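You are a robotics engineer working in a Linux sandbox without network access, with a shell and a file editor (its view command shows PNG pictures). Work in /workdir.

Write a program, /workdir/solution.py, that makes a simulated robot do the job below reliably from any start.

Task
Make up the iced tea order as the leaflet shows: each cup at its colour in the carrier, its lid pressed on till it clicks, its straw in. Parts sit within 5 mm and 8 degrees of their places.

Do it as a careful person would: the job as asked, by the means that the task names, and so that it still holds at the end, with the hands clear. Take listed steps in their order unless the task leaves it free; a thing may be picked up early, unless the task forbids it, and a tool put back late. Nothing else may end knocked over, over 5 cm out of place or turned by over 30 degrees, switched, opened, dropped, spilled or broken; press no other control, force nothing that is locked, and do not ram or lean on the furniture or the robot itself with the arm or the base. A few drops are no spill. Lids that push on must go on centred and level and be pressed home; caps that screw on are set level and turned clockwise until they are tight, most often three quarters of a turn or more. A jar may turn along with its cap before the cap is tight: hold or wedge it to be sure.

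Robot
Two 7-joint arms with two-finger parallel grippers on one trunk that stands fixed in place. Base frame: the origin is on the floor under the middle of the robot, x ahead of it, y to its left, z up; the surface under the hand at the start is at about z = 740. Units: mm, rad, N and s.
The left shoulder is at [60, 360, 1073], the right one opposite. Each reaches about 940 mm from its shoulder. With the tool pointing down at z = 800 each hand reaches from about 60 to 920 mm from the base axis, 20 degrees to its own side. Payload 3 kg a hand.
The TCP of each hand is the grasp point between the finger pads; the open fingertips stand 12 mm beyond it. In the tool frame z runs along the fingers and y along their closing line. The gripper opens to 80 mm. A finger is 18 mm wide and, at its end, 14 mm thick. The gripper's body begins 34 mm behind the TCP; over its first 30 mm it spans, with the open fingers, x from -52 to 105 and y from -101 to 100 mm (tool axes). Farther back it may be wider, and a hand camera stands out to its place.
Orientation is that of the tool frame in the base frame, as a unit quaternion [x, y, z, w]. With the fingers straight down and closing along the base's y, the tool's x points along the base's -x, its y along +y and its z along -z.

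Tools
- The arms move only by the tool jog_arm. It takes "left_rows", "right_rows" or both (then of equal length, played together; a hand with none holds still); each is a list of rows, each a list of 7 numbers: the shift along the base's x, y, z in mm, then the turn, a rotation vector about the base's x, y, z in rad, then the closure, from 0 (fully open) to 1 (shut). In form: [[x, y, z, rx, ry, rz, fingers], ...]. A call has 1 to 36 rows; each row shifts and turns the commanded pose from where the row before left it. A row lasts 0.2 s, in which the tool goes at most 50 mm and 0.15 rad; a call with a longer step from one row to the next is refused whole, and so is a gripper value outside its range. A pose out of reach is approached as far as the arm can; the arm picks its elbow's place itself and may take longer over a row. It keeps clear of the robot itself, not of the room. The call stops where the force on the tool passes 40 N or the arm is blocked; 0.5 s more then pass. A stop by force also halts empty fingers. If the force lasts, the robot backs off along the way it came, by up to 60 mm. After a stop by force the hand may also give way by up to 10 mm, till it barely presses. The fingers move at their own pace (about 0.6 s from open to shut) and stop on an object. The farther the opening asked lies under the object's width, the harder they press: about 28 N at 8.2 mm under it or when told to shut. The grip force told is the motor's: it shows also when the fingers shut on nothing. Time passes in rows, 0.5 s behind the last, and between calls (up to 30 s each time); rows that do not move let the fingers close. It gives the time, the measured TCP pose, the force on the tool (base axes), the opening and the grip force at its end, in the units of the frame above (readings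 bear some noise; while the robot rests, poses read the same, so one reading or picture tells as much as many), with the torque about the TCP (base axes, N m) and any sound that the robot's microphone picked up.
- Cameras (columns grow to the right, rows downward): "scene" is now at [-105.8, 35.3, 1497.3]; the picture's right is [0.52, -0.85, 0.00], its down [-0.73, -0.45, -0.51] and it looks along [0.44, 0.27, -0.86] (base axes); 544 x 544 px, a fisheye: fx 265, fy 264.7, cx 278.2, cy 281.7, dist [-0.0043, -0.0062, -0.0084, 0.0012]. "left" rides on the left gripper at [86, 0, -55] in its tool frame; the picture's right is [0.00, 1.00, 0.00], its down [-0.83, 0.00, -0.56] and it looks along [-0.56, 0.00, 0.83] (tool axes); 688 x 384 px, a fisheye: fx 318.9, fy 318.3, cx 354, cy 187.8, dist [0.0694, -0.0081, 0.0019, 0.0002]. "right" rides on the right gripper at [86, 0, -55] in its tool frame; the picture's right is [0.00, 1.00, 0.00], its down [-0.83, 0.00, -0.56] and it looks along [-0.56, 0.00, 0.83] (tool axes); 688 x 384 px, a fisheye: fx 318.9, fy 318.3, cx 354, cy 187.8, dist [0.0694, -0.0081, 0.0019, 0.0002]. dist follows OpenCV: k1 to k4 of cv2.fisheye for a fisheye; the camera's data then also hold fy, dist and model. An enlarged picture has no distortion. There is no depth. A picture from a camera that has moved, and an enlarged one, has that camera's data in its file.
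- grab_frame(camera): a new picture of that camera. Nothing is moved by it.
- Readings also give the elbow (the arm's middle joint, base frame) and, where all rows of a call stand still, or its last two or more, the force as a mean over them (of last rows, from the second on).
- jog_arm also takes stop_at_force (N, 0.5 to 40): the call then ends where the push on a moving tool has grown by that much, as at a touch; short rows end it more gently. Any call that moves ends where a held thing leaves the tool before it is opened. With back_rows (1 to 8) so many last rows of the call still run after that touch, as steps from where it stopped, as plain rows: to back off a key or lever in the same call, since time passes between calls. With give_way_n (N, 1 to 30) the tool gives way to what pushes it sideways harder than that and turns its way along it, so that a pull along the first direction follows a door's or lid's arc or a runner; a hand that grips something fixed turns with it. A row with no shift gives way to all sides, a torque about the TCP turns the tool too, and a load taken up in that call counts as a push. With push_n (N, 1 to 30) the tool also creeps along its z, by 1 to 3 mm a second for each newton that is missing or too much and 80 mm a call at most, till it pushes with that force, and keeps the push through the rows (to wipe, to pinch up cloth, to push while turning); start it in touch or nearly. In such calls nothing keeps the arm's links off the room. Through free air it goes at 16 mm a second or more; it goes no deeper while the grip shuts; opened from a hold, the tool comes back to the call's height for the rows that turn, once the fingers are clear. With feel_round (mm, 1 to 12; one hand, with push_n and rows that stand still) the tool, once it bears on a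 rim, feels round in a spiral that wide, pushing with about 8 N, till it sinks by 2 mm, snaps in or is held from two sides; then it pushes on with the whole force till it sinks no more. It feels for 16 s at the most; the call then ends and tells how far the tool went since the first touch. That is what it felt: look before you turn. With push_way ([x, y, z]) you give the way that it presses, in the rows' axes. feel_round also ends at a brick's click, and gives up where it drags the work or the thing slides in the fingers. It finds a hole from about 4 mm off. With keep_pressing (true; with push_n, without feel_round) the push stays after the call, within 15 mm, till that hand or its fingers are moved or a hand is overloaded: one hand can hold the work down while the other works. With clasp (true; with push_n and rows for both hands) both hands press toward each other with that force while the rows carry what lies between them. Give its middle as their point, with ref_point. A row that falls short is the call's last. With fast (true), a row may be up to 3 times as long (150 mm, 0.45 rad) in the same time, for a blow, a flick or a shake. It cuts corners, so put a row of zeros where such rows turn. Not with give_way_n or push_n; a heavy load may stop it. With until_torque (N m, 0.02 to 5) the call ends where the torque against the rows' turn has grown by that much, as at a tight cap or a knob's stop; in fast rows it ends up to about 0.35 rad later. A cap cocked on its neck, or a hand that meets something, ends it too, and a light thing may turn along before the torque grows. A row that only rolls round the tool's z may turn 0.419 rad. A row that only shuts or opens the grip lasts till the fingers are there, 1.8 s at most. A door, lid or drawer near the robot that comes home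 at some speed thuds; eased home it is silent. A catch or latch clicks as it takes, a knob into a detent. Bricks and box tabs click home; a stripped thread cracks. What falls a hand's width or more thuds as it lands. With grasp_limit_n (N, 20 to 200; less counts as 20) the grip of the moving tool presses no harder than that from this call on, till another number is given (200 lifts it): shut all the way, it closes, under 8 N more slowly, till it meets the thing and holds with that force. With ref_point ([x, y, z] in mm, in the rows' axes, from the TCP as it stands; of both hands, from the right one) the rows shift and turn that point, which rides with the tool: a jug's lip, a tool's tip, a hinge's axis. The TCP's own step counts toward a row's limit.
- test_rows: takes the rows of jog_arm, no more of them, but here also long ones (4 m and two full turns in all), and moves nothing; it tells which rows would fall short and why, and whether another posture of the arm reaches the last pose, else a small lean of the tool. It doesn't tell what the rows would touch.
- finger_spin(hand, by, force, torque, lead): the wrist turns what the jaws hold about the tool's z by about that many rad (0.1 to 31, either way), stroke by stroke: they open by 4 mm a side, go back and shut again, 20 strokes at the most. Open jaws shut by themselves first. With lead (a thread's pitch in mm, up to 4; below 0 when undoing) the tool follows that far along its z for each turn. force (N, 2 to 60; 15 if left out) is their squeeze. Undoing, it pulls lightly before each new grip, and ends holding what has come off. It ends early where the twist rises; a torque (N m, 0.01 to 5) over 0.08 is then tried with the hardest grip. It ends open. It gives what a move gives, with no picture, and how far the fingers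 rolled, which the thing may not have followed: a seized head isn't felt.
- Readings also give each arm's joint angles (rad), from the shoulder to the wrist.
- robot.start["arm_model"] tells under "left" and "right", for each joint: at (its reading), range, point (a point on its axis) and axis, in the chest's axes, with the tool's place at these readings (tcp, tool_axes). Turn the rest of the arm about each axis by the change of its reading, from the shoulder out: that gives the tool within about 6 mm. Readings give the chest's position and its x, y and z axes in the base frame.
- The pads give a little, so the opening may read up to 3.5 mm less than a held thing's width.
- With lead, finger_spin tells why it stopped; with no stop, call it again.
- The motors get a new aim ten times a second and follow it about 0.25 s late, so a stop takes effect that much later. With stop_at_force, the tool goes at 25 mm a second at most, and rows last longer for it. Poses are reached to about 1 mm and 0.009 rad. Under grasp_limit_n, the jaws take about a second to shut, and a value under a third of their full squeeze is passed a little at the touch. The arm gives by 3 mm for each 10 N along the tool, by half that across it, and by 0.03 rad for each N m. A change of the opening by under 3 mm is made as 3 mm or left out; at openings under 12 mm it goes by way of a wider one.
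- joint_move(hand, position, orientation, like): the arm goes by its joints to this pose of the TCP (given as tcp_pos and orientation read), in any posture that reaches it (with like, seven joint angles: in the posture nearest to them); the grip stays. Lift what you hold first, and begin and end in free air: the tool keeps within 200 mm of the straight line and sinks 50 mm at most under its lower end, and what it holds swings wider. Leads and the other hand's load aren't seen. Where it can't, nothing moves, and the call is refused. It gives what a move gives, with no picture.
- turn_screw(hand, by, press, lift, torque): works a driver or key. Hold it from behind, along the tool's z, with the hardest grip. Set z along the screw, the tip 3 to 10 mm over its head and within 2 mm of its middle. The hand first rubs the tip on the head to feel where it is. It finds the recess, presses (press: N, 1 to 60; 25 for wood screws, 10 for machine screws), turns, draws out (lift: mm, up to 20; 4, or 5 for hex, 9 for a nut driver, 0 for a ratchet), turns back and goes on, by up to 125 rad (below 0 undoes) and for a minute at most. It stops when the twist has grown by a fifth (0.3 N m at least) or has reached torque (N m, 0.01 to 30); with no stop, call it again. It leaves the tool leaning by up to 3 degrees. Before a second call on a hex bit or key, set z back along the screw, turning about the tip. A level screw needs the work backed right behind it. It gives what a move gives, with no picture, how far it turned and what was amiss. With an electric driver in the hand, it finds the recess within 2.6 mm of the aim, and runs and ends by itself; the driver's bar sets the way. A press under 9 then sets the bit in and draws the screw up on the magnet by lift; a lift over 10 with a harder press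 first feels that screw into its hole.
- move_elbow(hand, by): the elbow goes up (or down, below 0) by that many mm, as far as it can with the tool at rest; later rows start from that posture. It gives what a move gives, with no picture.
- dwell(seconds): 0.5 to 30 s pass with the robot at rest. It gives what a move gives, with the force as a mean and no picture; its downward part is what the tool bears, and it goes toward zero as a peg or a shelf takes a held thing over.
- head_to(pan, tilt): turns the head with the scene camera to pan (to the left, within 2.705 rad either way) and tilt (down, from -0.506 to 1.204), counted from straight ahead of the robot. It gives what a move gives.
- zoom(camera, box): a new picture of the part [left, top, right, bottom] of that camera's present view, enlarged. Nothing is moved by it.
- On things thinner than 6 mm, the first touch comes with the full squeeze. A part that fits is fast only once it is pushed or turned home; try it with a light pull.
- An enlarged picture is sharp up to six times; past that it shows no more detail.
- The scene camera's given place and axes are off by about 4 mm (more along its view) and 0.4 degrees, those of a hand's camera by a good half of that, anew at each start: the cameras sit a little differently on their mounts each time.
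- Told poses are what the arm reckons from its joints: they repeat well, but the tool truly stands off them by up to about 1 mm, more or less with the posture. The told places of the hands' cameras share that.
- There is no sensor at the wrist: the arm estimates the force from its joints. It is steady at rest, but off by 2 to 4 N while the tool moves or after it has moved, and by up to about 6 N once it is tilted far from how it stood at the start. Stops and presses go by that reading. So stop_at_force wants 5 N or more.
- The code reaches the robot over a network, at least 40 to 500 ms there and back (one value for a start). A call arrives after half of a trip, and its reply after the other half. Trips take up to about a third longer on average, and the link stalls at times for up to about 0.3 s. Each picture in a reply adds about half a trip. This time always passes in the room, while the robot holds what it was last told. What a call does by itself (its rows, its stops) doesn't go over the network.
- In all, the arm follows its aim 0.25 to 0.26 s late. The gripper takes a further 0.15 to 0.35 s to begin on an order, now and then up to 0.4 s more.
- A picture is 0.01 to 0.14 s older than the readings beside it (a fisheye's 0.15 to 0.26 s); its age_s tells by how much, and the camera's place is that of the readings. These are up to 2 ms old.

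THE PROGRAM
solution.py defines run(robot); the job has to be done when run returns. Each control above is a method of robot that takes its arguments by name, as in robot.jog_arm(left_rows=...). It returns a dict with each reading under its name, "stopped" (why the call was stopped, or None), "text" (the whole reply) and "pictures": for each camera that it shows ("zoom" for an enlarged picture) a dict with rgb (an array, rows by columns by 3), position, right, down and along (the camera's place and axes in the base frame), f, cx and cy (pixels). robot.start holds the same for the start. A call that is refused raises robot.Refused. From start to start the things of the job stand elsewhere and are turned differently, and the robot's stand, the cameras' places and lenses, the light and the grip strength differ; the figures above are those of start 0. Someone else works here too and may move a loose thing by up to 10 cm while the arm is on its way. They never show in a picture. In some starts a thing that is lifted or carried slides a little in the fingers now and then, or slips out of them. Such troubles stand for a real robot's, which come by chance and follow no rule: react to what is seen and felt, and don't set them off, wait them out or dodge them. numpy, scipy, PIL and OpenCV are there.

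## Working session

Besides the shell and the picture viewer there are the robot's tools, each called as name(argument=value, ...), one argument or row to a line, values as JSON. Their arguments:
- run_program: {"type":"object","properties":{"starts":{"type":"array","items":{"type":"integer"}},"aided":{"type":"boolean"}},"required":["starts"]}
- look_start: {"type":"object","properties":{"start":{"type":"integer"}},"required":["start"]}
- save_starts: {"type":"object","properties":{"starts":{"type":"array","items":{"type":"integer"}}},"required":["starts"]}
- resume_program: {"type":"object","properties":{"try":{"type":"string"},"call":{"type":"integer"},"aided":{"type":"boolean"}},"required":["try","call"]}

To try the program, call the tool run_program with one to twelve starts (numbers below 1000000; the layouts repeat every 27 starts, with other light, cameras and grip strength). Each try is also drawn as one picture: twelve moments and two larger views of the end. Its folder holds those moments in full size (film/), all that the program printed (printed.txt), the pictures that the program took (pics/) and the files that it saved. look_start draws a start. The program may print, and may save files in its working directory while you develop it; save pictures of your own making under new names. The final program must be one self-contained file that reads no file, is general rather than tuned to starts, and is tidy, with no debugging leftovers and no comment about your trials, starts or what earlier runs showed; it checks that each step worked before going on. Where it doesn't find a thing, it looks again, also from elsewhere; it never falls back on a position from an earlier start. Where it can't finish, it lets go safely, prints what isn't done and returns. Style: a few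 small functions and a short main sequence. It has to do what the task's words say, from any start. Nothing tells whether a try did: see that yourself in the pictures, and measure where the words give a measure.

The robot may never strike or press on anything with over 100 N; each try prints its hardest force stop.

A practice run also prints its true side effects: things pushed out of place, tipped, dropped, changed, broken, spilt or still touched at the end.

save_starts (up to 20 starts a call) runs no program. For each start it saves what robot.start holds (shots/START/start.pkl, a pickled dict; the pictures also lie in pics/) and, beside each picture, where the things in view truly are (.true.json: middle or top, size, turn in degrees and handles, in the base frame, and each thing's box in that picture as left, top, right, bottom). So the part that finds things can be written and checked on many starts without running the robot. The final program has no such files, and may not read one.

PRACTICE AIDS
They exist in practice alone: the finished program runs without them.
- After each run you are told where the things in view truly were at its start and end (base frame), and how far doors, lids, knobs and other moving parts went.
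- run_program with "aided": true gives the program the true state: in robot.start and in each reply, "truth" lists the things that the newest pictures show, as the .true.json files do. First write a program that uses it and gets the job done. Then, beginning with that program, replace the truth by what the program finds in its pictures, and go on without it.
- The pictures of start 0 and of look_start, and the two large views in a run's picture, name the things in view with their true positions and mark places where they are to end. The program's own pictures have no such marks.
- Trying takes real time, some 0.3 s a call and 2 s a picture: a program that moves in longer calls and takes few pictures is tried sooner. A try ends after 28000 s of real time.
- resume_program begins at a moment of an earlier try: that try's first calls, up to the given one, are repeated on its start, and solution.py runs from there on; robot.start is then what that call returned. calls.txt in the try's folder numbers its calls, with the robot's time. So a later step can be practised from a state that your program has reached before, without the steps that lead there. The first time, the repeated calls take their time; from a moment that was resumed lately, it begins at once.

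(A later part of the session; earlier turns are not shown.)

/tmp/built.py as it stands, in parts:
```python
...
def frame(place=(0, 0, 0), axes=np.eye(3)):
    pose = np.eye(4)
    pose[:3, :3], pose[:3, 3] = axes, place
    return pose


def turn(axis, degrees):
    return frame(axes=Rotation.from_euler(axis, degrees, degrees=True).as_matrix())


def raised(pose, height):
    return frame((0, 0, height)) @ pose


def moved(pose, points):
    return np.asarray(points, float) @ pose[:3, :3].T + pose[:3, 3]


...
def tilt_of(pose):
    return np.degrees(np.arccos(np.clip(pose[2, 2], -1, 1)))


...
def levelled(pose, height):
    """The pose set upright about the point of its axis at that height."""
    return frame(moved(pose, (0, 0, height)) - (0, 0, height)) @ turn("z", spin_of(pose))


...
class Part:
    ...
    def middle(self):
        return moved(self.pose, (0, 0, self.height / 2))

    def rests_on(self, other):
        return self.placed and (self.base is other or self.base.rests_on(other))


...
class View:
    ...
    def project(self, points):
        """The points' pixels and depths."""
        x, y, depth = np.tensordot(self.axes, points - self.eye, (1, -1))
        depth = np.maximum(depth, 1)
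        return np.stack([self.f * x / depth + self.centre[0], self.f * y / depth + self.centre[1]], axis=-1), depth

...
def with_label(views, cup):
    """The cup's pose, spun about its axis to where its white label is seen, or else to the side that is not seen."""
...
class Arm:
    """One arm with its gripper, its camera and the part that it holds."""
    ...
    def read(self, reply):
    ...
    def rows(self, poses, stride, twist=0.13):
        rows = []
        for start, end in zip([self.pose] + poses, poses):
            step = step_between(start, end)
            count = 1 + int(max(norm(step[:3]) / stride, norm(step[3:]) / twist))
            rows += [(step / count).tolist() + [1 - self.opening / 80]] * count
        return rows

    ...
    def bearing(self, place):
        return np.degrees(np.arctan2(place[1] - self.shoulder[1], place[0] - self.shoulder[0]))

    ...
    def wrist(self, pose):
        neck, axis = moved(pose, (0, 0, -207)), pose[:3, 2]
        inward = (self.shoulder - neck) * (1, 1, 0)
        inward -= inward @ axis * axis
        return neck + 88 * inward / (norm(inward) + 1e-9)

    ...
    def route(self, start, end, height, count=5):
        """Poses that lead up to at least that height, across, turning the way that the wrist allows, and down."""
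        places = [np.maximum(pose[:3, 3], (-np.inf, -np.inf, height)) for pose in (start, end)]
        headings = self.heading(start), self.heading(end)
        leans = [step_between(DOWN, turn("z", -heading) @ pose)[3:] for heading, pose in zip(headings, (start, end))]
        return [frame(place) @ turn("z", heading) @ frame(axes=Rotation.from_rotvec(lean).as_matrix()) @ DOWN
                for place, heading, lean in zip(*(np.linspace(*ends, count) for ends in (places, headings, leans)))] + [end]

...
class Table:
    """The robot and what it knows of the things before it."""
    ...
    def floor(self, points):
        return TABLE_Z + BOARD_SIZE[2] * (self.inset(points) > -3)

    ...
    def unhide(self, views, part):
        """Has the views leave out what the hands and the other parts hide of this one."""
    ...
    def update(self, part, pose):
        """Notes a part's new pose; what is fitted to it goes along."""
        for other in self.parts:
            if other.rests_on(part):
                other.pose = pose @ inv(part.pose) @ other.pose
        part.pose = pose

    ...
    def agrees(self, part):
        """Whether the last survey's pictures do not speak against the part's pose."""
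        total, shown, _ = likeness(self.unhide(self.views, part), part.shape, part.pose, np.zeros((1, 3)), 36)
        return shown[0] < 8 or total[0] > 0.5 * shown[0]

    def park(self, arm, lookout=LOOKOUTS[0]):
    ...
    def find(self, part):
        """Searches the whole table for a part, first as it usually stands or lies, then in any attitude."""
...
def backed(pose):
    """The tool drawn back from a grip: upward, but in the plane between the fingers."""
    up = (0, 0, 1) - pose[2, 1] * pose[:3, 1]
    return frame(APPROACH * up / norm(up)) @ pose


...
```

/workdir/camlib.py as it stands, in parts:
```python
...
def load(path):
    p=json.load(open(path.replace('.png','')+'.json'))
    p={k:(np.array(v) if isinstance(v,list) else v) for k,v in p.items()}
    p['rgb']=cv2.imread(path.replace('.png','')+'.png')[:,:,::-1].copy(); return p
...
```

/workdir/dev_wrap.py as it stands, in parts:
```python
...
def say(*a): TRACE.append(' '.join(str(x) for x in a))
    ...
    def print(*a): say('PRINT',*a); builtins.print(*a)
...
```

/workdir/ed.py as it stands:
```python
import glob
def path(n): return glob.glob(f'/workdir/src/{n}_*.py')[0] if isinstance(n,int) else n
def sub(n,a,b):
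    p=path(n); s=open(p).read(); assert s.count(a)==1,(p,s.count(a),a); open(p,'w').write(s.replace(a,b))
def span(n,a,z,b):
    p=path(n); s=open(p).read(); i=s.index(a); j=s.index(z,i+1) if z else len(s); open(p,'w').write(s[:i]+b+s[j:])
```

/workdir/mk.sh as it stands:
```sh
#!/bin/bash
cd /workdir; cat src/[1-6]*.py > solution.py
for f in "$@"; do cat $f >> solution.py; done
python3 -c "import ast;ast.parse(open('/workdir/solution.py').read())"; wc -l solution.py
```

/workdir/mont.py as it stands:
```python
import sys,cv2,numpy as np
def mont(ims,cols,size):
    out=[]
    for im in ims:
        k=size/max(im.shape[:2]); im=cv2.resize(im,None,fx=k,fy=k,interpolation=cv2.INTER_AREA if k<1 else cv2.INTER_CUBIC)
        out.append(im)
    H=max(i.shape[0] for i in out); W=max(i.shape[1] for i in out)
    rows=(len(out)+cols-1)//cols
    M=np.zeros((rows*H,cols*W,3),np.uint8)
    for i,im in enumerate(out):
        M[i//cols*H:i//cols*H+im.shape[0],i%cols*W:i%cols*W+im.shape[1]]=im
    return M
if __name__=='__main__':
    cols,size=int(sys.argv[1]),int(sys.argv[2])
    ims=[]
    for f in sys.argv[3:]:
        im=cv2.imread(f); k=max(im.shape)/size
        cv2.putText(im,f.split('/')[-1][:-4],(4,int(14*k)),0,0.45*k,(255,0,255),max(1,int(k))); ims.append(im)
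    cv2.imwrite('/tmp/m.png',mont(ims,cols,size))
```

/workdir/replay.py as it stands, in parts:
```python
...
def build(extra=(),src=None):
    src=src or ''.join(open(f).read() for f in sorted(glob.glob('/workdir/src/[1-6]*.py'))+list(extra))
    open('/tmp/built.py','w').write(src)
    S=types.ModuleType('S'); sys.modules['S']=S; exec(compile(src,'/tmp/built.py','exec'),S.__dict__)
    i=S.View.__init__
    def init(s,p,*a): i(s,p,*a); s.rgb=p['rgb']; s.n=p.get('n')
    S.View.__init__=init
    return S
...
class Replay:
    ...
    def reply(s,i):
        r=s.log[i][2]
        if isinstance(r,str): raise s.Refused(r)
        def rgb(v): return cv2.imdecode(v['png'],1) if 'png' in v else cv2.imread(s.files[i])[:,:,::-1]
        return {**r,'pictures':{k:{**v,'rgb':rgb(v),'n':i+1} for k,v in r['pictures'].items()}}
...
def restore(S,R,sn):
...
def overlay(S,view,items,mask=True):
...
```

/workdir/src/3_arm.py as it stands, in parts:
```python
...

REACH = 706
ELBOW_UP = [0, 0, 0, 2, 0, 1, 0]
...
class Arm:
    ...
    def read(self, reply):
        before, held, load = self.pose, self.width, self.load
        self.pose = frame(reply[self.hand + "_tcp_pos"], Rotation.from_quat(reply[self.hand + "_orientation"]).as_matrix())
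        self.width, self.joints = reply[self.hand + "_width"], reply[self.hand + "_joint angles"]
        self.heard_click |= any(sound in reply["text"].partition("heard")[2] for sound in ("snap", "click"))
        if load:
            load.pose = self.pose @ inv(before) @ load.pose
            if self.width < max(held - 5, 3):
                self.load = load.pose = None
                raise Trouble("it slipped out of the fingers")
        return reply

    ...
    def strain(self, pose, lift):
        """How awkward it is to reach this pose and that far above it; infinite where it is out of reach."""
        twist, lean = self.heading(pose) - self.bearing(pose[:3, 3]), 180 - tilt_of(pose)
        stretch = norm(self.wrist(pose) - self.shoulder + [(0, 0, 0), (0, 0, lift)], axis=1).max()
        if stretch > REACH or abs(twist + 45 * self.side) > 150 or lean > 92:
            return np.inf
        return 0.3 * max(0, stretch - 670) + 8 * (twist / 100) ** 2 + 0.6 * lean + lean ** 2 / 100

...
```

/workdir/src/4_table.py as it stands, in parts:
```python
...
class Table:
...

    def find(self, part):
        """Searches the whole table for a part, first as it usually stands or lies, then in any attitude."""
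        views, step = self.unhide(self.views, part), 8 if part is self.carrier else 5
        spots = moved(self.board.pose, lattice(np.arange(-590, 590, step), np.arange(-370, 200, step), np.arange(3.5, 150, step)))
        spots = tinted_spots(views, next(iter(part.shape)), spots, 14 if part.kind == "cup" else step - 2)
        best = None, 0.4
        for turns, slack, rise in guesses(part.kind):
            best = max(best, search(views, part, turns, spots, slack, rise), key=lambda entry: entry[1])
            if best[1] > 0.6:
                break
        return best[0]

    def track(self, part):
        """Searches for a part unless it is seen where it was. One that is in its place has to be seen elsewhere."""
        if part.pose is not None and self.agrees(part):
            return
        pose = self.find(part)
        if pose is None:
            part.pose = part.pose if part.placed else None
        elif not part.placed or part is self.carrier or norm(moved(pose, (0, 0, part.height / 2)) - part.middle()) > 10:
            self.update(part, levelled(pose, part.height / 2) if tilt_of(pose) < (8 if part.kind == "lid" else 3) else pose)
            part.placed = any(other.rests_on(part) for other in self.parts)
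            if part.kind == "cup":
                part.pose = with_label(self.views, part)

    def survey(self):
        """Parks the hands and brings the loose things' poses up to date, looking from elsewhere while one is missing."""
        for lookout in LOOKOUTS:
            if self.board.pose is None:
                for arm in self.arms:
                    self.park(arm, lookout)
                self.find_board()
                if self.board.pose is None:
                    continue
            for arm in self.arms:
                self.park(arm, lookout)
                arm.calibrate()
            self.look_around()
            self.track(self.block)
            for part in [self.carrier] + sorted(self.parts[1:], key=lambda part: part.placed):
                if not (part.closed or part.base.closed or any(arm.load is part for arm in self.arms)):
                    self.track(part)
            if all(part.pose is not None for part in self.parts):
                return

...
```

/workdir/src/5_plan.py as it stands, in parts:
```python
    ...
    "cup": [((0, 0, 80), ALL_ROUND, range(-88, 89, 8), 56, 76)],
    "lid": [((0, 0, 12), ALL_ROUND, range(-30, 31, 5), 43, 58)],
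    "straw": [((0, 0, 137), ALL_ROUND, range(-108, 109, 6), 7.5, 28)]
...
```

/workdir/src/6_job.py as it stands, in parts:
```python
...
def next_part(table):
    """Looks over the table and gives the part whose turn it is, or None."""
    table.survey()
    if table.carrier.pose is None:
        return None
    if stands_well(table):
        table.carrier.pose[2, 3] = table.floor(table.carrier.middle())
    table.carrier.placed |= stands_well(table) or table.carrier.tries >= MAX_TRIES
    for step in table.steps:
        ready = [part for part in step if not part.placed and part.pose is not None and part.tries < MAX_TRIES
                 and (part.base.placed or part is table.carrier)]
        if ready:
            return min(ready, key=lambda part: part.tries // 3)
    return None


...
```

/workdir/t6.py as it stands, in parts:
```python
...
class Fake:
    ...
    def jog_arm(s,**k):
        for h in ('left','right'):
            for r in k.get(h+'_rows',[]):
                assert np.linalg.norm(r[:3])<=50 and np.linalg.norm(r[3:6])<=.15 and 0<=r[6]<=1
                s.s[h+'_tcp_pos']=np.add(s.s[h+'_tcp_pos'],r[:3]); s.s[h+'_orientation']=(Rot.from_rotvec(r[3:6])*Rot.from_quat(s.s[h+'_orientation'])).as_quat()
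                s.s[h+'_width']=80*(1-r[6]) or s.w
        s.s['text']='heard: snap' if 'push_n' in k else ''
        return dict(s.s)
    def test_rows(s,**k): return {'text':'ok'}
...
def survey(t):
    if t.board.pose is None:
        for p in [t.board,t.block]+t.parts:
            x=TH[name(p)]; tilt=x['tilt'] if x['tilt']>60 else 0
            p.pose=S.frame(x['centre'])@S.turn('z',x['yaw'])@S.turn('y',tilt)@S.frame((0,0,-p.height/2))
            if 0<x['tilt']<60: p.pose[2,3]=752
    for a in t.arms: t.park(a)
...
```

```bash
cd /workdir && cat > dev_probe.py <<'E'

def run(robot):
    t=Table(robot)
    for j in robot.start['arm_model']['left']: print(j, robot.start['arm_model']['left'][j] if isinstance(robot.start['arm_model']['left'],dict) else '')
    t.board.pose=frame((740,203,740))@turn('z',-94)
    for a in t.arms: t.park(a)
    for a,tw,lean in [(0,-125,45),(0,-125,35),(0,-141,30),(0,0,15),(0,0,0),(1,185,45),(1,185,35),(1,0,20)]:
        arm=t.arms[a]; out=[]
        for d in range(-20,31,4):
            P=np.array([851,41,772.]); u=(P-arm.shoulder)*(1,1,0); u/=norm(u)
            h=arm.bearing(P)+tw
            R=turn('z',h)@turn('y',180-lean*(1 if abs(tw)<90 else -1))
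            off=0
            while norm(arm.wrist(frame(P+off*u)@R)-arm.shoulder)>706: off-=0.5
            pose=frame(P+(off+d)*u)@R
            if d<-4: continue
            r=robot.test_rows(**{arm.hand+'_rows':arm.rows(arm.route(arm.pose,backed(pose),900)+[pose],1000,1.5)})['text']
            out.append(f"{norm(arm.wrist(pose)-arm.shoulder):.0f}:"+('ok' if 'short' not in r else r[r.find('row'):][:120]))
            if 'short' in r and d>8: break
        print(arm.hand,tw,lean,off,*out,sep='  ')
E
./mk.sh dev_probe.py
```

```text
1065 solution.py
```

run_program(
  starts=[20],
  aided=true,
)

```text
start 20: the program ran to its end; ended at 24 s after 57 calls; force stops 0; side effects: none; picture: runs/016_start20/film.png
truly, at the start (base frame, mm): pulp cup carrier middle [685.0, 206.0, 771.0], turned -94.0 degrees; yellow tea cup middle [798.0, 328.0, 800.0], turned -125.0 degrees; yellow straw middle [815.0, 198.0, 832.0], turned -94.0 degrees; green tea cup middle [765.0, 428.0, 800.0], turned -8.0 degrees; green straw middle [812.0, 148.0, 832.0], turned -94.0 degrees; red tea cup middle [547.0, 418.0, 765.0], turned -98.0 degrees; red straw middle [818.0, 248.0, 832.0], turned -94.0 degrees; yellow cup lid middle [742.0, -160.0, 760.0], turned 135.0 degrees; green cup lid middle [851.0, 41.0, 760.0], turned 67.0 degrees; red cup lid middle [673.0, 25.0, 760.0], turned 176.0 degrees; grey prep board middle [740.0, 203.0, 746.0], turned -94.0 degrees; wooden straw block middle [815.0, 198.0, 768.0], turned -94.0 degrees
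truly, at the end (base frame, mm): pulp cup carrier middle [685.0, 206.0, 771.0], turned -94.0 degrees; yellow tea cup middle [798.0, 328.0, 800.0], turned -125.0 degrees; yellow straw middle [815.0, 198.0, 832.0], turned -94.0 degrees; green tea cup middle [765.0, 428.0, 800.0], turned -8.0 degrees; green straw middle [812.0, 148.0, 832.0], turned -94.0 degrees; red tea cup middle [547.0, 418.0, 765.0], turned -98.0 degrees; red straw middle [818.0, 248.0, 832.0], turned -94.0 degrees; yellow cup lid middle [742.0, -160.0, 760.0], turned 135.0 degrees; green cup lid middle [851.0, 41.0, 760.0], turned 67.0 degrees; red cup lid middle [673.0, 25.0, 760.0], turned 176.0 degrees
at [-0.03368, -0.53075, 0.07348, 2.76687, 0.04747, 0.90443, 0.00052]
range [[-2.86234, 2.86234], [-1.72788, 1.72788], [-2.86234, 2.86234], [0.10472, 3.03687], [-2.86234, 2.86234], [-0.57596, 3.12414], [-3.64774, 2.07694]]
point [[60.0, 360.0, 0.0], [60.0, 360.0, 0.0], [-99.9, 354.6, 272.5], [-28.8, 351.0, 314.2], [324.1, 346.9, 141.7], [324.1, 346.9, 141.7], [412.1, 346.8, 34.8]]
axis [[0.0, 0.0, -1.0], [-0.0336, 0.9994, 0.0], [0.506, 0.017, -0.8624], [0.0297, 0.9989, 0.0371], [-0.7863, 0.0004, 0.6178], [0.0004, 1.0, -0.0002], [-0.0003, 0.0002, 1.0]]
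slides [False, False, False, False, False, False, False]
tcp [412.2, 346.8, -65.2]
tool_axes [[-1.0, -0.0001, -0.0003], [-0.0001, 1.0, -0.0002], [0.0003, -0.0002, -1.0]]
left  -125  45  -11.0  702:ok  706:ok  710:ok  714:ok  718:ok  721:ok  725:row 7 (row 7: the arm is stretched; short by 12.0 mm and 0.0 rad; no clear posture reaches the last pose from here)
left  -125  35  -17.0  702:ok  706:ok  710:ok  713:ok  717:ok  721:ok  725:row 7 (row 7: the arm is stretched; short by 19.0 mm and 0.0 rad; no clear posture reaches the last pose from here)
left  -141  30  -4.0  702:ok  706:ok  710:ok  713:ok  717:ok  721:ok  725:row 7 (row 7: the arm is stretched; short by 21.0 mm and 0.0 rad; no clear posture reaches the last pose from here)
left  0  15  -19.5  702:ok  706:ok  710:ok  714:ok  718:ok  722:ok  725:row 7 (row 7: the arm is stretched; short by 24.0 mm and 0.0 rad; no clear posture reaches the last pose from here)
left  0  0  -65.5  702:ok  706:ok  710:ok  714:ok  718:ok  722:ok  726:row 7 (row 7: the arm is stretched; short by 24.0 mm and 0.0 rad; no clear posture reaches the last pose from here; it d
right  185  45  -7.0  702:ok  706:ok  709:ok  713:ok  717:ok  721:ok  725:row 7 (row 7: the arm is stretched; short by 22.0 mm and 0.0 rad; no clear posture reaches the last pose from here)
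right  185  35  -14.5  702:ok  706:ok  709:ok  713:ok  717:ok  721:ok  725:row 7 (row 7: the arm is stretched; short by 23.0 mm and 0.0 rad; no clear posture reaches the last pose from here)
right  0  20  -41.0  702:ok  706:ok  710:ok  714:ok  717:ok  721:row 7 (row 7: the arm is stretched; short by 9.0 mm and 0.0 rad; no clear posture reaches the last pose from here)
```

```bash
cd /workdir && python3 - <<'E'
import glob,re,collections
D=collections.defaultdict(list)
for f in sorted(glob.glob('runs/01[45]_*/trace.txt')):
    if '015_start10' in f or '015_start24' in f: continue
    for l in open(f):
        m=re.match(r'PLAN (?:\w+ )?(carrier|cup|lid|straw) \w+ (held|take)',l)
        if m: k=m.groups()
        m=re.match(r'  feel ([\d.]+)',l)
        if m: D[k].append(float(m.group(1)))
for k,v in D.items(): print(k,sorted(v))
E
grep -h "push_n" runs/01[45]_*/trace.txt | awk '{print $5,$NF}' | sort | uniq -c; grep -h "left the tool\|thud" runs/01[245]_*/trace.txt | cut -c1-200
```

```text
('carrier', 'take') [0.3, 0.5, 0.5, 0.6, 0.7, 0.8, 1.0, 1.0, 1.0]
('carrier', 'held') [1.1, 1.2, 1.4, 1.7, 1.8, 1.8, 2.0, 2.0, 2.7]
('cup', 'take') [0.3, 0.3, 0.4, 0.4, 0.4, 0.5, 0.5, 0.5, 0.5, 0.6, 0.6, 0.6, 0.6, 0.6, 0.7, 0.7, 0.7, 0.7, 0.7, 0.7, 0.8, 0.8, 0.8, 0.8, 0.8, 0.9, 0.9, 0.9, 0.9, 1.0, 1.0, 1.1, 1.3, 1.4, 1.5]
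('cup', 'held') [0.8, 0.8, 0.9, 1.0, 1.1, 1.1, 1.1, 1.2, 1.2, 1.3, 1.3, 1.3, 1.5, 1.6, 1.6, 1.7, 1.8, 1.8, 1.8, 1.8, 1.9, 1.9, 2.0, 2.0, 2.0, 2.1, 2.2, 2.3, 2.3, 2.5, 2.5, 2.8]
('lid', 'take') [0.2, 0.2, 0.3, 0.3, 0.4, 0.4, 0.4, 0.4, 0.5, 0.5, 0.5, 0.5, 0.5, 0.5, 0.5, 0.5, 0.5, 0.5, 0.5, 0.6, 0.6, 0.6, 0.6, 0.6, 0.6, 0.6, 0.6, 0.6, 0.6, 0.7, 0.7, 0.7, 0.7, 0.7, 0.8, 0.8, 0.8, 0.8, 0.8, 0.8, 0.8, 0.8, 0.9, 1.0, 1.0, 1.1, 1.1, 1.1, 1.3, 1.4]
('lid', 'held') [0.4, 2.1, 2.2, 2.3, 2.3, 2.3, 2.3, 2.3, 2.3, 2.3, 2.3, 2.4, 2.4, 2.4, 2.5, 2.6, 2.6, 2.6, 2.6, 2.6, 2.6, 2.6, 2.7, 2.7, 2.8, 2.8, 2.8, 3.0, 3.3]
('straw', 'take') [0.1, 0.2, 0.3, 0.3, 0.3, 0.3, 0.3, 0.4, 0.4, 0.4, 0.5, 0.6, 0.6, 0.6, 0.6, 0.6, 0.7, 0.7, 0.7, 0.7, 0.8, 0.8, 0.8, 0.9, 1.0, 1.2, 1.2, 1.4]
('straw', 'held') [0.8, 1.0, 1.0, 1.0, 1.0, 1.1, 1.2, 1.2, 1.3, 1.3, 1.3, 1.5, 1.5, 1.5, 1.6, 1.6, 1.7, 1.7, 1.8, 1.9, 2.1, 2.2, 2.2, 2.2, 2.5, 2.5, 2.8, 3.1]
     33 17} snap']
#50 t99.9 left {} [575.0, 244.8, 896.0] F [0.2, 1.3, 0.1] w 39.8 ['stopped in row 5 (left hand): the held thing left the tool; the commanded pose is now the measured one']
#72 t149.1 left {} [753.6, 510.7, 901.5] F [0.5, 0.2, 0.3] w 32.6 ['heard: thud', 'stopped in row 11 (left hand): the held thing left the tool; the commanded pose is now the measured one']
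#243 t432.1 right {} [686.6, -43.1, 838.9] F [-0.2, -0.8, 0.3] w 27.5 ['stopped in row 11 (right hand): the held thing left the tool; the commanded pose is now the measured one']
#49 t98.2 left {} [709.3, 238.6, 896.5] F [-0.6, -0.9, 2.6] w 52.4 ['stopped in row 10 (left hand): the held thing left the tool; the commanded pose is now the measured one']
PRINT green cup: the arm did not get there (stopped in row 10 (left hand): the held thing left the tool; the commanded pose is now the measured one)
#68 t132.4 left {} [675.7, 321.3, 896.8] F [0.8, 0.5, -0.3] w 40.8 ['stopped in row 5 (left hand): the held thing left the tool; the commanded pose is now the measured one']
#224 t368.0 right {} [584.0, 41.6, 883.6] F [-0.6, 0.0, 1.8] w 30.7 ['stopped in row 5 (right hand): the held thing left the tool; the commanded pose is now the measured one']
```

```bash
cd /workdir && python3 - <<'E'
from ed import *
sub(3,'REACH = 706','REACH = 715')
sub(3,'0.3 * max(0, stretch - 670) + ','max(0, stretch - 660) ** 2 / 100 + ')
sub(3,'if self.width < max(held - 5, 3):','if self.width < max(held - 5, 3) or "left the tool" in reply["text"]:')
sub(5,'ALL_ROUND, range(-30, 31, 5), 43, 58)','ALL_ROUND, range(-45, 46, 5), 43, 58)')
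sub(4,'    def find(self, part):','    def find(self, part, least):')
sub(4,'best = None, 0.4\n','best = None, least\n')
span(4,'    def track(self, part):','    def survey(self):','''    def settled(self, part, pose):
        """The pose made level, and set on the floor, where it nearly is."""
        if tilt_of(pose) > (8 if part.kind == "lid" else 3):
            return pose
        pose = levelled(pose, part.height / 2)
        gap = pose[2, 3] - self.floor(pose[:3, 3])
        return raised(pose, -gap) if abs(gap) < 3.5 and part.kind != "straw" else pose

    def track(self, part):
        """Searches for a part unless it is seen where it was. One that is in its place has to be clearly seen elsewhere."""
        if part.pose is not None and self.agrees(part):
            return
        pose = self.find(part, 0.6 if part.placed and part.colour else 0.43)
        if pose is None:
            part.pose = part.pose if part.placed else None
        elif not part.placed or part is self.carrier or norm(moved(pose, (0, 0, part.height / 2)) - part.middle()) > 25:
            self.update(part, self.settled(part, pose))
            part.placed = any(other.rests_on(part) for other in self.parts)
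            if part.kind == "cup":
                part.pose = with_label(self.views, part)

''')
sub(6,'table.carrier.pose[2, 3] = table.floor(table.carrier.middle())','table.update(table.carrier, table.settled(table.carrier, table.carrier.pose))')
E
cat > dev_drop.py <<'E'

_move=Arm.move
DROPS={}
def move(s,poses,stride=36,**o):
    p=s.load
    if p and not o and p.kind in KINDS:
        if 'rng' not in DROPS: DROPS['rng']=np.random.default_rng(int(abs(s.robot.start['pictures']['scene']['rgb'][::9,::9].sum()))+SEED)
        k=DROPS.setdefault(p.name,int(DROPS['rng'].integers(*KINDS[p.kind])))
        rows=s.rows(poses+poses[-1:],stride)
        if 0<=k<len(rows):
            DROPS[p.name]=-1; op=max(0,1-(s.width+12)/80)
            rows=rows[:k]+[r[:6]+[op] for r in rows[k:k+2]]+[[0]*6+[op]]*4+[[0]*6+[1]]*4
            for i in range(0,len(rows),36): r=s.robot.jog_arm(**{s.hand+'_rows':rows[i:i+36]})
            say('DROP',p.name,k,r[s.hand+'_tcp_pos'],r[s.hand+'_width']); s.read(r); return 'drop'
        DROPS[p.name]=k-len(rows) if k>=0 else -1
    return _move(s,poses,stride,**o)
Arm.move=move
SEED=0
KINDS={'lid':(8,30),'straw':(3,32)}
E
./mk.sh dev_wrap.py dev_drop.py; python3 t6.py 20
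```

```text
1165 solution.py
== 20
  red cup       left  take h-98 l46 c15/13 set h-94 l40 c34/11 cpu 0.5
  green cup     left  take h37 l0 c14/22 set h-49 l0 c20/23 cpu 0.6
  yellow cup    left  take h-80 l0 c36/25 set h-49 l0 c20/23 cpu 0.6
  red lid       left  take h-49 l0 c10/16 set h-19 l0 c4/49 cpu 1.3
  green lid     left  take h-38 l20 c10/6 set h-34 l20 c4/41 cpu 0.4
  yellow lid    left  take h-30 l25 c10/16 set h-34 l25 c4/39 cpu 0.6
  red straw     left  take h-34 l6 c15/26 set h-19 l6 c27/70 cpu 0.9
  green straw   left  take h-34 l6 c10/21 set h-19 l6 c27/26 cpu 0.9
  yellow straw  left  take h-19 l6 c91/24 set h-4 l6 c27/24 cpu 0.8
The order is made up.
```

```bash
cd /workdir && python3 - <<'E'
from ed import *
sub(3,'max(0, stretch - 660) ** 2 / 100','max(0, stretch - 670) ** 2 / 100')
E
./mk.sh dev_wrap.py dev_drop.py; cat > tr.sh <<'E'
#!/bin/bash
# compact trace: drops, troubles, first finds after them
grep -n "DROP\|PRINT\|CONFIRM.*False\|found.*\(lid\|straw\|cup\)\|PLAN.*take.*\(board\|block\)" runs/$1/trace.txt | awk -F: '$1>17' | sed 's/ cpu.*//' | cut -c1-${2:-150}
E
chmod +x tr.sh
```

```text
1165 solution.py
```

run_program(
  starts=[20,1,5,13],
  aided=true,
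)

```text
start 20: the program ran to its end; ended at 956 s after 461 calls; force stops 0; side effects: none; picture: runs/017_start20/film.png
truly, at the start (base frame, mm): pulp cup carrier middle [685.0, 206.0, 771.0], turned -94.0 degrees; yellow tea cup middle [798.0, 328.0, 800.0], turned -125.0 degrees; yellow straw middle [815.0, 198.0, 832.0], turned -94.0 degrees; green tea cup middle [765.0, 428.0, 800.0], turned -8.0 degrees; green straw middle [812.0, 148.0, 832.0], turned -94.0 degrees; red tea cup middle [547.0, 418.0, 765.0], turned -98.0 degrees; red straw middle [818.0, 248.0, 832.0], turned -94.0 degrees; yellow cup lid middle [742.0, -160.0, 760.0], turned 135.0 degrees; green cup lid middle [851.0, 41.0, 760.0], turned 67.0 degrees; red cup lid middle [673.0, 25.0, 760.0], turned 176.0 degrees; grey prep board middle [740.0, 203.0, 746.0], turned -94.0 degrees; wooden straw block middle [815.0, 198.0, 768.0], turned -94.0 degrees
truly, at the end (base frame, mm): pulp cup carrier middle [685.0, 206.0, 771.0], turned -94.0 degrees; yellow tea cup middle [692.0, 290.0, 804.0], turned -94.0 degrees; yellow straw middle [768.0, 290.0, 756.0], turned -161.0 degrees; green tea cup middle [686.0, 207.0, 804.0], turned -94.0 degrees; green straw middle [685.0, 207.0, 835.0], turned -67.0 degrees; red tea cup middle [680.0, 123.0, 804.0], turned -92.0 degrees; red straw middle [680.0, 124.0, 835.0], turned -83.0 degrees; yellow cup lid middle [692.0, 290.0, 853.0], turned -136.0 degrees; green cup lid middle [686.0, 207.0, 853.0], turned 64.0 degrees; red cup lid middle [680.0, 123.0, 853.0], turned 174.0 degrees
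yellow lid: it slipped out of the fingers
red straw: it slipped out of the fingers
red straw: no arm can bring it to its place
red straw: it is not where it was
yellow straw: it slipped out of the fingers
yellow straw: no arm can bring it to its place
yellow straw: no arm can bring it to its place
red straw: it lies otherwise than it seemed
yellow straw: no arm can bring it to its place
yellow straw: no arm can bring it to its place
yellow straw: no arm can bring it to its place
yellow straw: no arm can bring it to its place
yellow straw: no arm can bring it to its place
yellow straw: no arm can bring it to its place
Not done: yellow straw
calls 461 cpu 267

start 1: the program ran to its end; ended at 538 s after 312 calls; force stops 0; side effects: none; picture: runs/017_start1/film.png
truly, at the start (base frame, mm): pulp cup carrier middle [598.0, 38.0, 771.0], turned 136.0 degrees; yellow tea cup middle [792.0, 234.0, 800.0], turned -119.0 degrees; yellow straw middle [768.0, 71.0, 832.0], turned -89.0 degrees; green tea cup middle [700.0, 401.0, 800.0], turned -12.0 degrees; green straw middle [770.0, 21.0, 832.0], turned -89.0 degrees; red tea cup middle [662.0, 220.0, 800.0], turned -15.0 degrees; red straw middle [767.0, 121.0, 832.0], turned -89.0 degrees; yellow cup lid middle [722.0, -231.0, 760.0], turned 41.0 degrees; green cup lid middle [795.0, -117.0, 760.0], turned 0.0 degrees; red cup lid middle [611.0, -126.0, 760.0], turned 87.0 degrees; grey prep board middle [693.0, 69.0, 746.0], turned -89.0 degrees; wooden straw block middle [768.0, 71.0, 768.0], turned -89.0 degrees
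truly, at the end (base frame, mm): pulp cup carrier middle [670.0, 50.0, 771.0], turned -89.0 degrees; yellow tea cup middle [670.0, 134.0, 804.0], turned -90.0 degrees; yellow straw middle [669.0, 133.0, 835.0], turned -87.0 degrees; green tea cup middle [671.0, 51.0, 804.0], turned -89.0 degrees; green straw middle [741.0, 76.0, 756.0], turned -177.0 degrees; red tea cup middle [673.0, -33.0, 804.0], turned -88.0 degrees; red straw middle [674.0, -34.0, 835.0], turned -87.0 degrees; yellow cup lid middle [670.0, 134.0, 853.0], turned 86.0 degrees; green cup lid middle [671.0, 51.0, 853.0], turned 26.0 degrees; red cup lid middle [673.0, -33.0, 853.0], turned 80.0 degrees
yellow lid: it slipped out of the fingers
green straw: it slipped out of the fingers
green straw: no arm can bring it to its place
green straw: no arm can bring it to its place
green straw: no arm can bring it to its place
green straw: no arm can bring it to its place
green straw: no arm can bring it to its place
green straw: no arm can bring it to its place
green straw: no arm can bring it to its place
green straw: no arm can bring it to its place
Not done: green straw
calls 312 cpu 122

start 5: the program ran to its end; ended at 697 s after 412 calls; force stops 0; side effects: none; picture: runs/017_start5/film.png
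truly, at the start (base frame, mm): pulp cup carrier middle [623.0, 47.0, 771.0], turned -111.0 degrees; yellow tea cup middle [808.0, 220.0, 800.0], turned 10.0 degrees; yellow straw middle [786.0, 46.0, 832.0], turned -90.0 degrees; green tea cup middle [742.0, 346.0, 800.0], turned -111.0 degrees; green straw middle [786.0, -4.0, 832.0], turned -90.0 degrees; red tea cup middle [621.0, 268.0, 800.0], turned 150.0 degrees; red straw middle [786.0, 96.0, 832.0], turned -90.0 degrees; yellow cup lid middle [712.0, -254.0, 760.0], turned -90.0 degrees; green cup lid middle [803.0, -117.0, 760.0], turned -154.0 degrees; red cup lid middle [656.0, -136.0, 760.0], turned -180.0 degrees; grey prep board middle [711.0, 46.0, 746.0], turned -90.0 degrees; wooden straw block middle [786.0, 46.0, 768.0], turned -90.0 degrees; small toast square middle [839.0, 290.0, 1468.0], turned -93.0 degrees; frankfurter piece middle [839.0, 195.0, 1470.0], turned -91.0 degrees
truly, at the end (base frame, mm): pulp cup carrier middle [655.0, 66.0, 771.0], turned -90.0 degrees; yellow tea cup middle [655.0, 149.0, 804.0], turned -90.0 degrees; yellow straw middle [786.0, 46.0, 832.0], turned -90.0 degrees; green tea cup middle [656.0, 65.0, 804.0], turned -90.0 degrees; green straw middle [656.0, 65.0, 835.0], turned -90.0 degrees; red tea cup middle [657.0, -18.0, 804.0], turned -90.0 degrees; red straw middle [737.0, -7.0, 756.0], turned 162.0 degrees; yellow cup lid middle [745.0, 199.0, 760.0], turned -133.0 degrees; green cup lid middle [656.0, 65.0, 853.0], turned -122.0 degrees; red cup lid middle [657.0, -18.0, 853.0], turned 146.0 degrees
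green cup: it slipped out of the fingers
red lid: it slipped out of the fingers
green lid: it slipped out of the fingers
yellow lid: it slipped out of the fingers
yellow lid: the fingers did not close on it
yellow lid: the fingers did not close on it
yellow lid: the fingers did not close on it
yellow lid: the fingers did not close on it
yellow lid: the fingers did not close on it
yellow lid: the fingers did not close on it
yellow lid: the fingers did not close on it
yellow lid: the fingers did not close on it
red straw: it slipped out of the fingers
red straw: no arm can bring it to its place
red straw: no arm can bring it to its place
red straw: no arm can bring it to its place
red straw: no arm can bring it to its place
red straw: no arm can bring it to its place
red straw: no arm can bring it to its place
red straw: no arm can bring it to its place
red straw: no arm can bring it to its place
Not done: yellow lid, red straw, yellow straw
calls 412 cpu 134

start 13: the program ran to its end; ended at 580 s after 324 calls; force stops 0; side effects: none; picture: runs/017_start13/film.png
truly, at the start (base frame, mm): pulp cup carrier middle [587.0, 120.0, 771.0], turned -127.0 degrees; yellow tea cup middle [734.0, 302.0, 800.0], turned -57.0 degrees; yellow straw middle [765.0, 90.0, 832.0], turned -90.0 degrees; green tea cup middle [707.0, 467.0, 800.0], turned 67.0 degrees; green straw middle [765.0, 40.0, 832.0], turned -90.0 degrees; red tea cup middle [583.0, 306.0, 800.0], turned -87.0 degrees; red straw middle [765.0, 140.0, 832.0], turned -90.0 degrees; yellow cup lid middle [694.0, -242.0, 760.0], turned 28.0 degrees; green cup lid middle [804.0, -129.0, 760.0], turned 171.0 degrees; red cup lid middle [588.0, -112.0, 760.0], turned 82.0 degrees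; grey prep board middle [690.0, 90.0, 746.0], turned -90.0 degrees; wooden straw block middle [765.0, 90.0, 768.0], turned -90.0 degrees
truly, at the end (base frame, mm): pulp cup carrier middle [648.0, 109.0, 771.0], turned -90.0 degrees; yellow tea cup middle [649.0, 192.0, 804.0], turned -91.0 degrees; yellow straw middle [765.0, 90.0, 832.0], turned -90.0 degrees; green tea cup middle [649.0, 110.0, 804.0], turned -90.0 degrees; green straw middle [648.0, 110.0, 835.0], turned -75.0 degrees; red tea cup middle [650.0, 24.0, 804.0], turned -89.0 degrees; red straw middle [765.0, 140.0, 832.0], turned -90.0 degrees; yellow cup lid middle [721.0, 182.0, 760.0], turned 93.0 degrees; green cup lid middle [649.0, 110.0, 853.0], turned -159.0 degrees; red cup lid middle [714.0, 78.0, 769.0], turned 147.0 degrees
red lid: it slipped out of the fingers
red lid: no arm can bring it to its place
red lid: no arm can bring it to its place
yellow lid: it slipped out of the fingers
yellow lid: it lies otherwise than it seemed
yellow lid: it is not where it was
red lid: no arm can bring it to its place
red lid: no arm can bring it to its place
red lid: no arm can bring it to its place
yellow lid: it is not where it was
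yellow lid: it is not where it was
yellow lid: it is not where it was
red lid: no arm can bring it to its place
red lid: no arm can bring it to its place
red lid: no arm can bring it to its place
yellow lid: it is not where it was
yellow lid: it is not where it was
yellow lid: it is not where it was
Not done: red lid, yellow lid, red straw, yellow straw
calls 324 cpu 124
```

```bash
cd /workdir; for n in 20 1 5 13; do echo == $n; ./tr.sh 017_start$n | awk -F: '{k=$0; sub(/^[0-9]+:/,"",k); if(!(k in s)){s[k]=1; print}}' | head -24; done; python3 - <<'E'
import cv2,numpy as np
ims=[cv2.imread(f'/workdir/runs/017_start{n}/film.png')[620:980,640:] for n in (20,1,5,13)]
cv2.imwrite('/tmp/m.png',np.vstack([np.hstack(ims[:2]),np.hstack(ims[2:])]))
E
```

```text
== 20
50:CONFIRM red cup False [679.9, 121.5, 803.6] t0.0 s-78 | err [0.9, 0.5, -0.4] T t0 y-79.0
206:PLAN yellow lid right take h21 l0 set h56 l0 board [200. -55.  12.] spin -180
230:DROP yellow lid 1 [671.0, 6.6, 844.7] 0.0
231:PRINT yellow lid: it slipped out of the fingers
236:  found yellow lid [670.4, 8.9, 760.0] t0.0 s-102 [0.93] | err [1.4, 1.9, 0.0] T t0 y170.0
281:DROP red straw 0 [680.1, 123.4, 1014.3] 0.0
282:PRINT red straw: it slipped out of the fingers
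289:CONFIRM red straw False None 
293:  found red straw None None 
302:  found red straw [945.3, 174.8, 768.0] t58.1 s-166 [0.61] | err [264.3, 51.8, -67.0] T t0 y-83.0
303:PRINT red straw: no arm can bring it to its place
315:  found red straw [907.4, 185.6, 792.3] t60.3 s160 [0.52] | err [226.4, 62.6, -42.7] T t0 y-83.0
324:PRINT red straw: it is not where it was
336:  found red straw [909.5, 184.9, 790.9] t60.5 s160 [0.53] | err [228.5, 61.9, -44.1] T t0 y-83.0
375:  found red straw [874.4, 154.0, 812.7] t60.7 s-159 [0.6] | err [193.4, 31.0, -22.3] T t0 y-83.0
386:DROP yellow straw 4 [769.0, 242.6, 986.1] 0.0
387:PRINT yellow straw: it slipped out of the fingers
393:  found yellow straw [770.7, 290.4, 751.8] t94.5 s-68 [0.5] | err [2.7, 0.4, -4.2] T t90 y-161.0
402:  found red straw [714.0, 136.4, 841.3] t29.2 s-165 [0.59] | err [33.0, 13.4, 6.3] T t0 y-83.0
403:PRINT yellow straw: no arm can bring it to its place
417:PRINT red straw: it lies otherwise than it seemed
474:PRINT Not done: yellow straw
475:PRINT calls 461
== 1
18:PLAN carrier right take h-44 l0 set h91 l0 board [ 20. -25.  12.] spin 0
182:DROP yellow lid 3 [668.9, 134.7, 886.4] 0.0
183:PRINT yellow lid: it slipped out of the fingers
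190:CONFIRM yellow lid False [668.1, 133.8, 853.3] t0.0 s-89 | err [0.1, -0.2, -1.7] T t0 y58.0
260:DROP green straw 4 [714.8, 33.4, 1008.3] 0.0
261:PRINT green straw: it slipped out of the fingers
266:  found green straw None None 
271:  found green straw [741.5, 78.0, 757.9] t87.6 s94 [0.71] | err [0.5, 2.0, 1.9] T t90 y-177.0
272:PRINT green straw: no arm can bring it to its place
333:PRINT Not done: green straw
334:PRINT calls 312
== 5
18:PLAN carrier left take h-21 l0 set h0 l0 board [-20. -55.  12.] spin 0
69:PRINT green cup: it slipped out of the fingers
74:  found green cup [743.6, 347.5, 799.5] t0.0 s-111 [0.87] | err [0.6, 0.5, -0.5] T t0 y-113.0
140:DROP red lid 2 [655.6, -18.0, 885.0] 0.0
141:PRINT red lid: it slipped out of the fingers
148:CONFIRM red lid False [659.3, -16.1, 856.5] t8.2 s-90 | err [-0.7, -1.1, -0.5] T t9 y145.0
195:DROP green lid 3 [655.7, 66.6, 884.8] 0.0
196:PRINT green lid: it slipped out of the fingers
203:CONFIRM green lid False [655.3, 64.4, 854.3] t0.0 s-90 | err [0.3, -0.6, -0.7] T t0 y-137.0
247:DROP yellow lid 1 [661.6, 152.1, 897.4] 0.0
248:PRINT yellow lid: it slipped out of the fingers
255:CONFIRM yellow lid False None 
259:  found yellow lid [746.5, 198.6, 766.3] t0.0 s-0 [0.97] | err [1.5, -0.4, 6.3] T t180 y-133.0
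266:PRINT yellow lid: the fingers did not close on it
358:DROP red straw 3 [746.5, 48.3, 977.9] 0.0
359:PRINT red straw: it slipped out of the fingers
364:  found red straw [734.6, -5.6, 758.0] t88.3 s72 [0.61] | err [-2.4, 1.4, 2.0] T t90 y162.0
365:PRINT red straw: no arm can bring it to its place
426:PRINT Not done: yellow lid, red straw, yellow straw
427:PRINT calls 412
== 13
18:PLAN carrier left take h-37 l0 set h0 l0 board [-20. -40.  12.] spin 0
120:DROP red lid 10 [676.1, 38.4, 933.1] 0.0
121:PRINT red lid: it slipped out of the fingers
126:  found red lid None None 
131:  found red lid [714.2, 77.6, 775.4] t27.2 s48 [0.88] | err [0.2, -0.4, 6.4] T t148 y148.0
132:PRINT red lid: no arm can bring it to its place
174:DROP yellow lid 21 [669.6, 215.4, 934.7] 0.0
175:PRINT yellow lid: it slipped out of the fingers
180:  found yellow lid [612.8, 182.6, 785.4] t86.5 s-170 [0.58] | err [-108.2, 0.6, 25.4] T t180 y93.0
189:PRINT yellow lid: it lies otherwise than it seemed
193:  found yellow lid [611.4, 197.5, 784.5] t90.0 s171 [0.55] | err [-109.6, 15.5, 24.5] T t180 y93.0
205:PRINT yellow lid: it is not where it was
209:  found yellow lid [612.8, 181.9, 784.9] t87.1 s-170 [0.56] | err [-108.2, -0.1, 24.9] T t180 y93.0
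234:  found yellow lid [611.7, 196.2, 785.1] t87.1 s171 [0.58] | err [-109.3, 14.2, 25.1] T t180 y93.0
247:  found yellow lid [612.5, 181.7, 785.9] t86.8 s-170 [0.55] | err [-108.5, -0.3, 25.9] T t180 y93.0
260:  found yellow lid [611.4, 197.4, 785.1] t88.9 s171 [0.57] | err [-109.6, 15.4, 25.1] T t180 y93.0
287:  found yellow lid [611.3, 197.9, 784.9] t89.4 s171 [0.56] | err [-109.7, 15.9, 24.9] T t180 y93.0
304:  found yellow lid [612.4, 181.0, 785.6] t88.4 s-164 [0.55] | err [-108.6, -1.0, 25.6] T t180 y93.0
316:  found yellow lid [612.5, 181.7, 785.2] t88.5 s-170 [0.56] | err [-108.5, -0.3, 25.2] T t180 y93.0
346:PRINT Not done: red lid, yellow lid, red straw, yellow straw
347:PRINT calls 324
```

View /tmp/m.png

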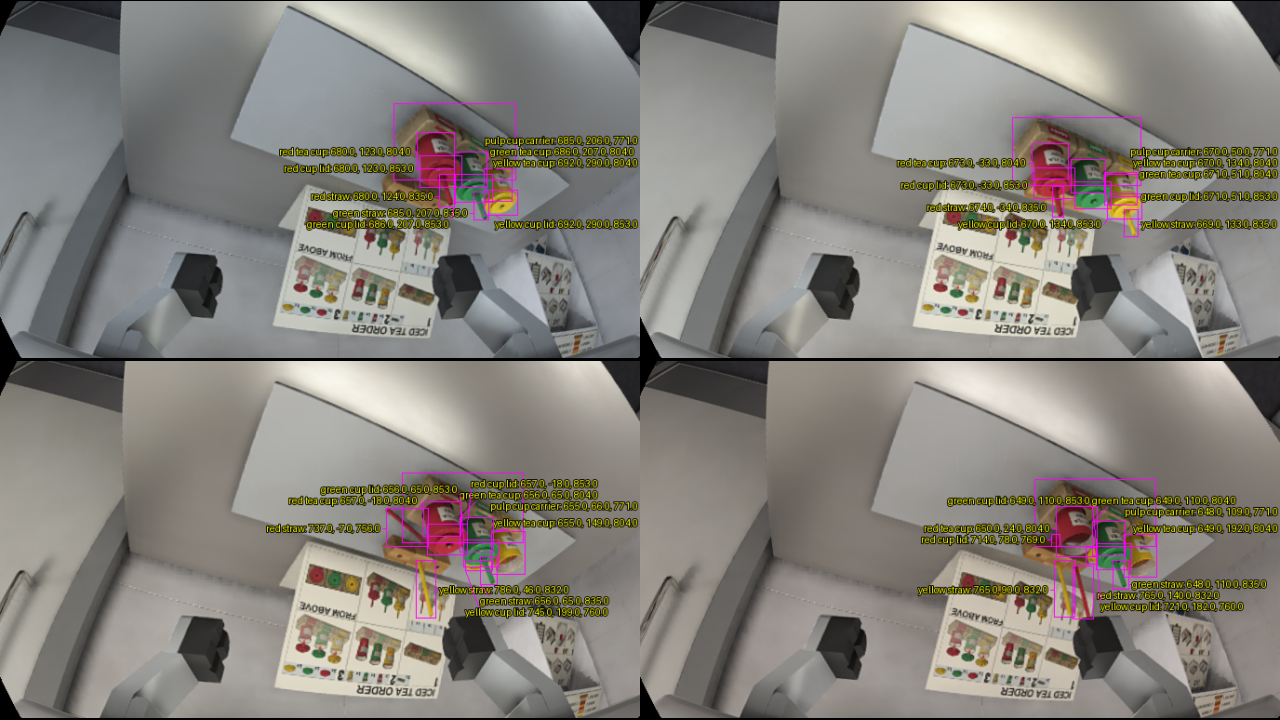

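```bash
cd /workdir && cat t13.py t11.py; sed -n 174,189p runs/017_start13/trace.txt | cut -c1-140; python3 - <<'E'
from replay import *
from mont import mont
S=build(); d='runs/017_start13'; R=Replay(d); SN=pickle.load(open(d+'/snaps.pkl','rb'))
sn=[s for s in SN if s['what']=='survey' and s['parts']['yellow lid']['tries']==1][0]
t=restore(S,R,sn); t.survey(); p=t.by['yellow lid']; ims=[]
for v in t.unhide(t.views,p):
    im=overlay(S,v,[(p.shape,p.pose)])
    uv,_=v.project(S.moved(p.pose,p.skin)); c=(uv.min(0)+uv.max(0))/2; h=np.ptp(uv,axis=0).max()/2*3
    ims.append(cv2.warpAffine(im,np.array([[190/h,0,190-190/h*c[0]],[0,190/h,190-190/h*c[1]]]),(380,380),flags=cv2.INTER_CUBIC))
cv2.imwrite('/tmp/m.png',mont(ims,3,380))
E
```

```text
import sys
name=sys.argv.pop(1)
exec(open('t11.py').read().replace("for p in [t.board,t.block]+t.parts:","for p in [t.by[name]]:"))
from mont import mont
p=t.by[name]; ims=[]; t.unhide(t.views,p)
P=p.pose if p.pose is not None else S.frame(np.subtract(T[tname(p)]['centre'],(0,0,p.height/2)))
for k in (0,1):
  for v in t.views:
    im=np.ascontiguousarray(v.rgb[:,:,::-1]) if k==0 else np.dstack([np.uint8(v.tint(next(iter(p.shape)))*255)]*2+[np.uint8(v.maps['depth']<1e4)*150])
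    uv,_=v.project(S.moved(P,p.skin)); c=(uv.min(0)+uv.max(0))/2; h=np.ptp(uv,axis=0).max()/2*1.6
    im=cv2.warpAffine(im,np.array([[190/h,0,190-190/h*c[0]],[0,190/h,190-190/h*c[1]]]),(380,380),flags=cv2.INTER_CUBIC)
    for u in v.project(S.edge_gaps(v,p.shape,P,2)[:,:3])[0]: cv2.circle(im,tuple(np.int32((u-c)*190/h+190)),1,(255,0,255),-1)
    ims.append(im)
cv2.imwrite('/tmp/m.png',mont(ims,3,380))
if p.kind=='straw': print(S.merit(t.views,p.shape,P,np.outer(np.arange(-12,40,3),P[:3,2]),120)*100)
# redo the k-th survey of runs with the present code
from replay import *
import time
S=build(); np.set_printoptions(precision=1,suppress=True,linewidth=200)
for a in sys.argv[1:]:
    d,_,k=a.partition(':'); R=Replay(d); sn=[s for s in pickle.load(open(d+'/snaps.pkl','rb')) if s['what']=='survey' and s['at']>=int(k or 0)][0]
    t=restore(S,R,sn); t.park=lambda *a:None
    for m,kk,r in R.log[sn['at']:]:
        if m=='zoom' and kk['camera']=='right': break
        if m=='jog_arm':
            for arm in t.arms: arm.read(r)
    t0=time.process_time()
    try: t.survey()
    except End: pass
    T=dict(sn['truth'])
    for m,kk,r in R.log[sn['at']:R.i]: T.update({x['name']:x for x in r.get('truth',[])})
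    print(a,f'cpu {time.process_time()-t0:.0f}')
    for p in [t.board,t.block]+t.parts:
        c=T.get(tname(p))
        if p.pose is not None: print('  ',p.name.ljust(13),p.middle()-(c['centre'] if c else 0),f"t{S.tilt_of(p.pose):.0f}/{c and c['tilt']} s{S.spin_of(p.pose):.0f}/{c and c['yaw']}",f'{S.merit(t.unhide(t.views,p),p.shape,p.pose)[0]:.2f}' if t.views else '')
        elif t.views: print('  ',p.name,None)
DROP yellow lid 21 [669.6, 215.4, 934.7] 0.0
PRINT yellow lid: it slipped out of the fingers
#167 t303.8 right {'grasp_limit_n': 22} [669.6, 215.4, 934.7] F [-0.3, -1.0, -1.7] w 28.0 []
#171 zoom left [105, 0, 602, 384]
#172 zoom right [105, 0, 602, 384]
#173 zoom scene [136, 151, 399, 415]
  found yellow lid [612.8, 182.6, 785.4] t86.5 s-170 [0.58] | err [-108.2, 0.6, 25.4] T t180 y93.0 cpu 1.5
PLAN yellow lid left take h-153 l49 set h-26 l45 yellow cup [ 0.  0. 89.] spin 30 cpu 0.4
#176 zoom left [245, 130, 477, 357]
  measure yellow lid 1 0.59  [615.9, 191.2, 783.7] t93.5 s178 | err [-105.1, 9.2, 23.7] T t180 y93.0
#178 zoom right [288, 170, 413, 294]
  align yellow lid 0.20 FAIL [-2.2  2.9  3.7]
#179 zoom scene [190, 230, 293, 334]
  align yellow lid 0.00 FAIL [ 0. -0.  0.]
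  measure yellow lid 1 0.59  [615.6, 195.0, 789.1] t93.5 s178 | err [-105.4, 13.0, 29.1] T t180 y93.0
PRINT yellow lid: it lies otherwise than it seemed
```

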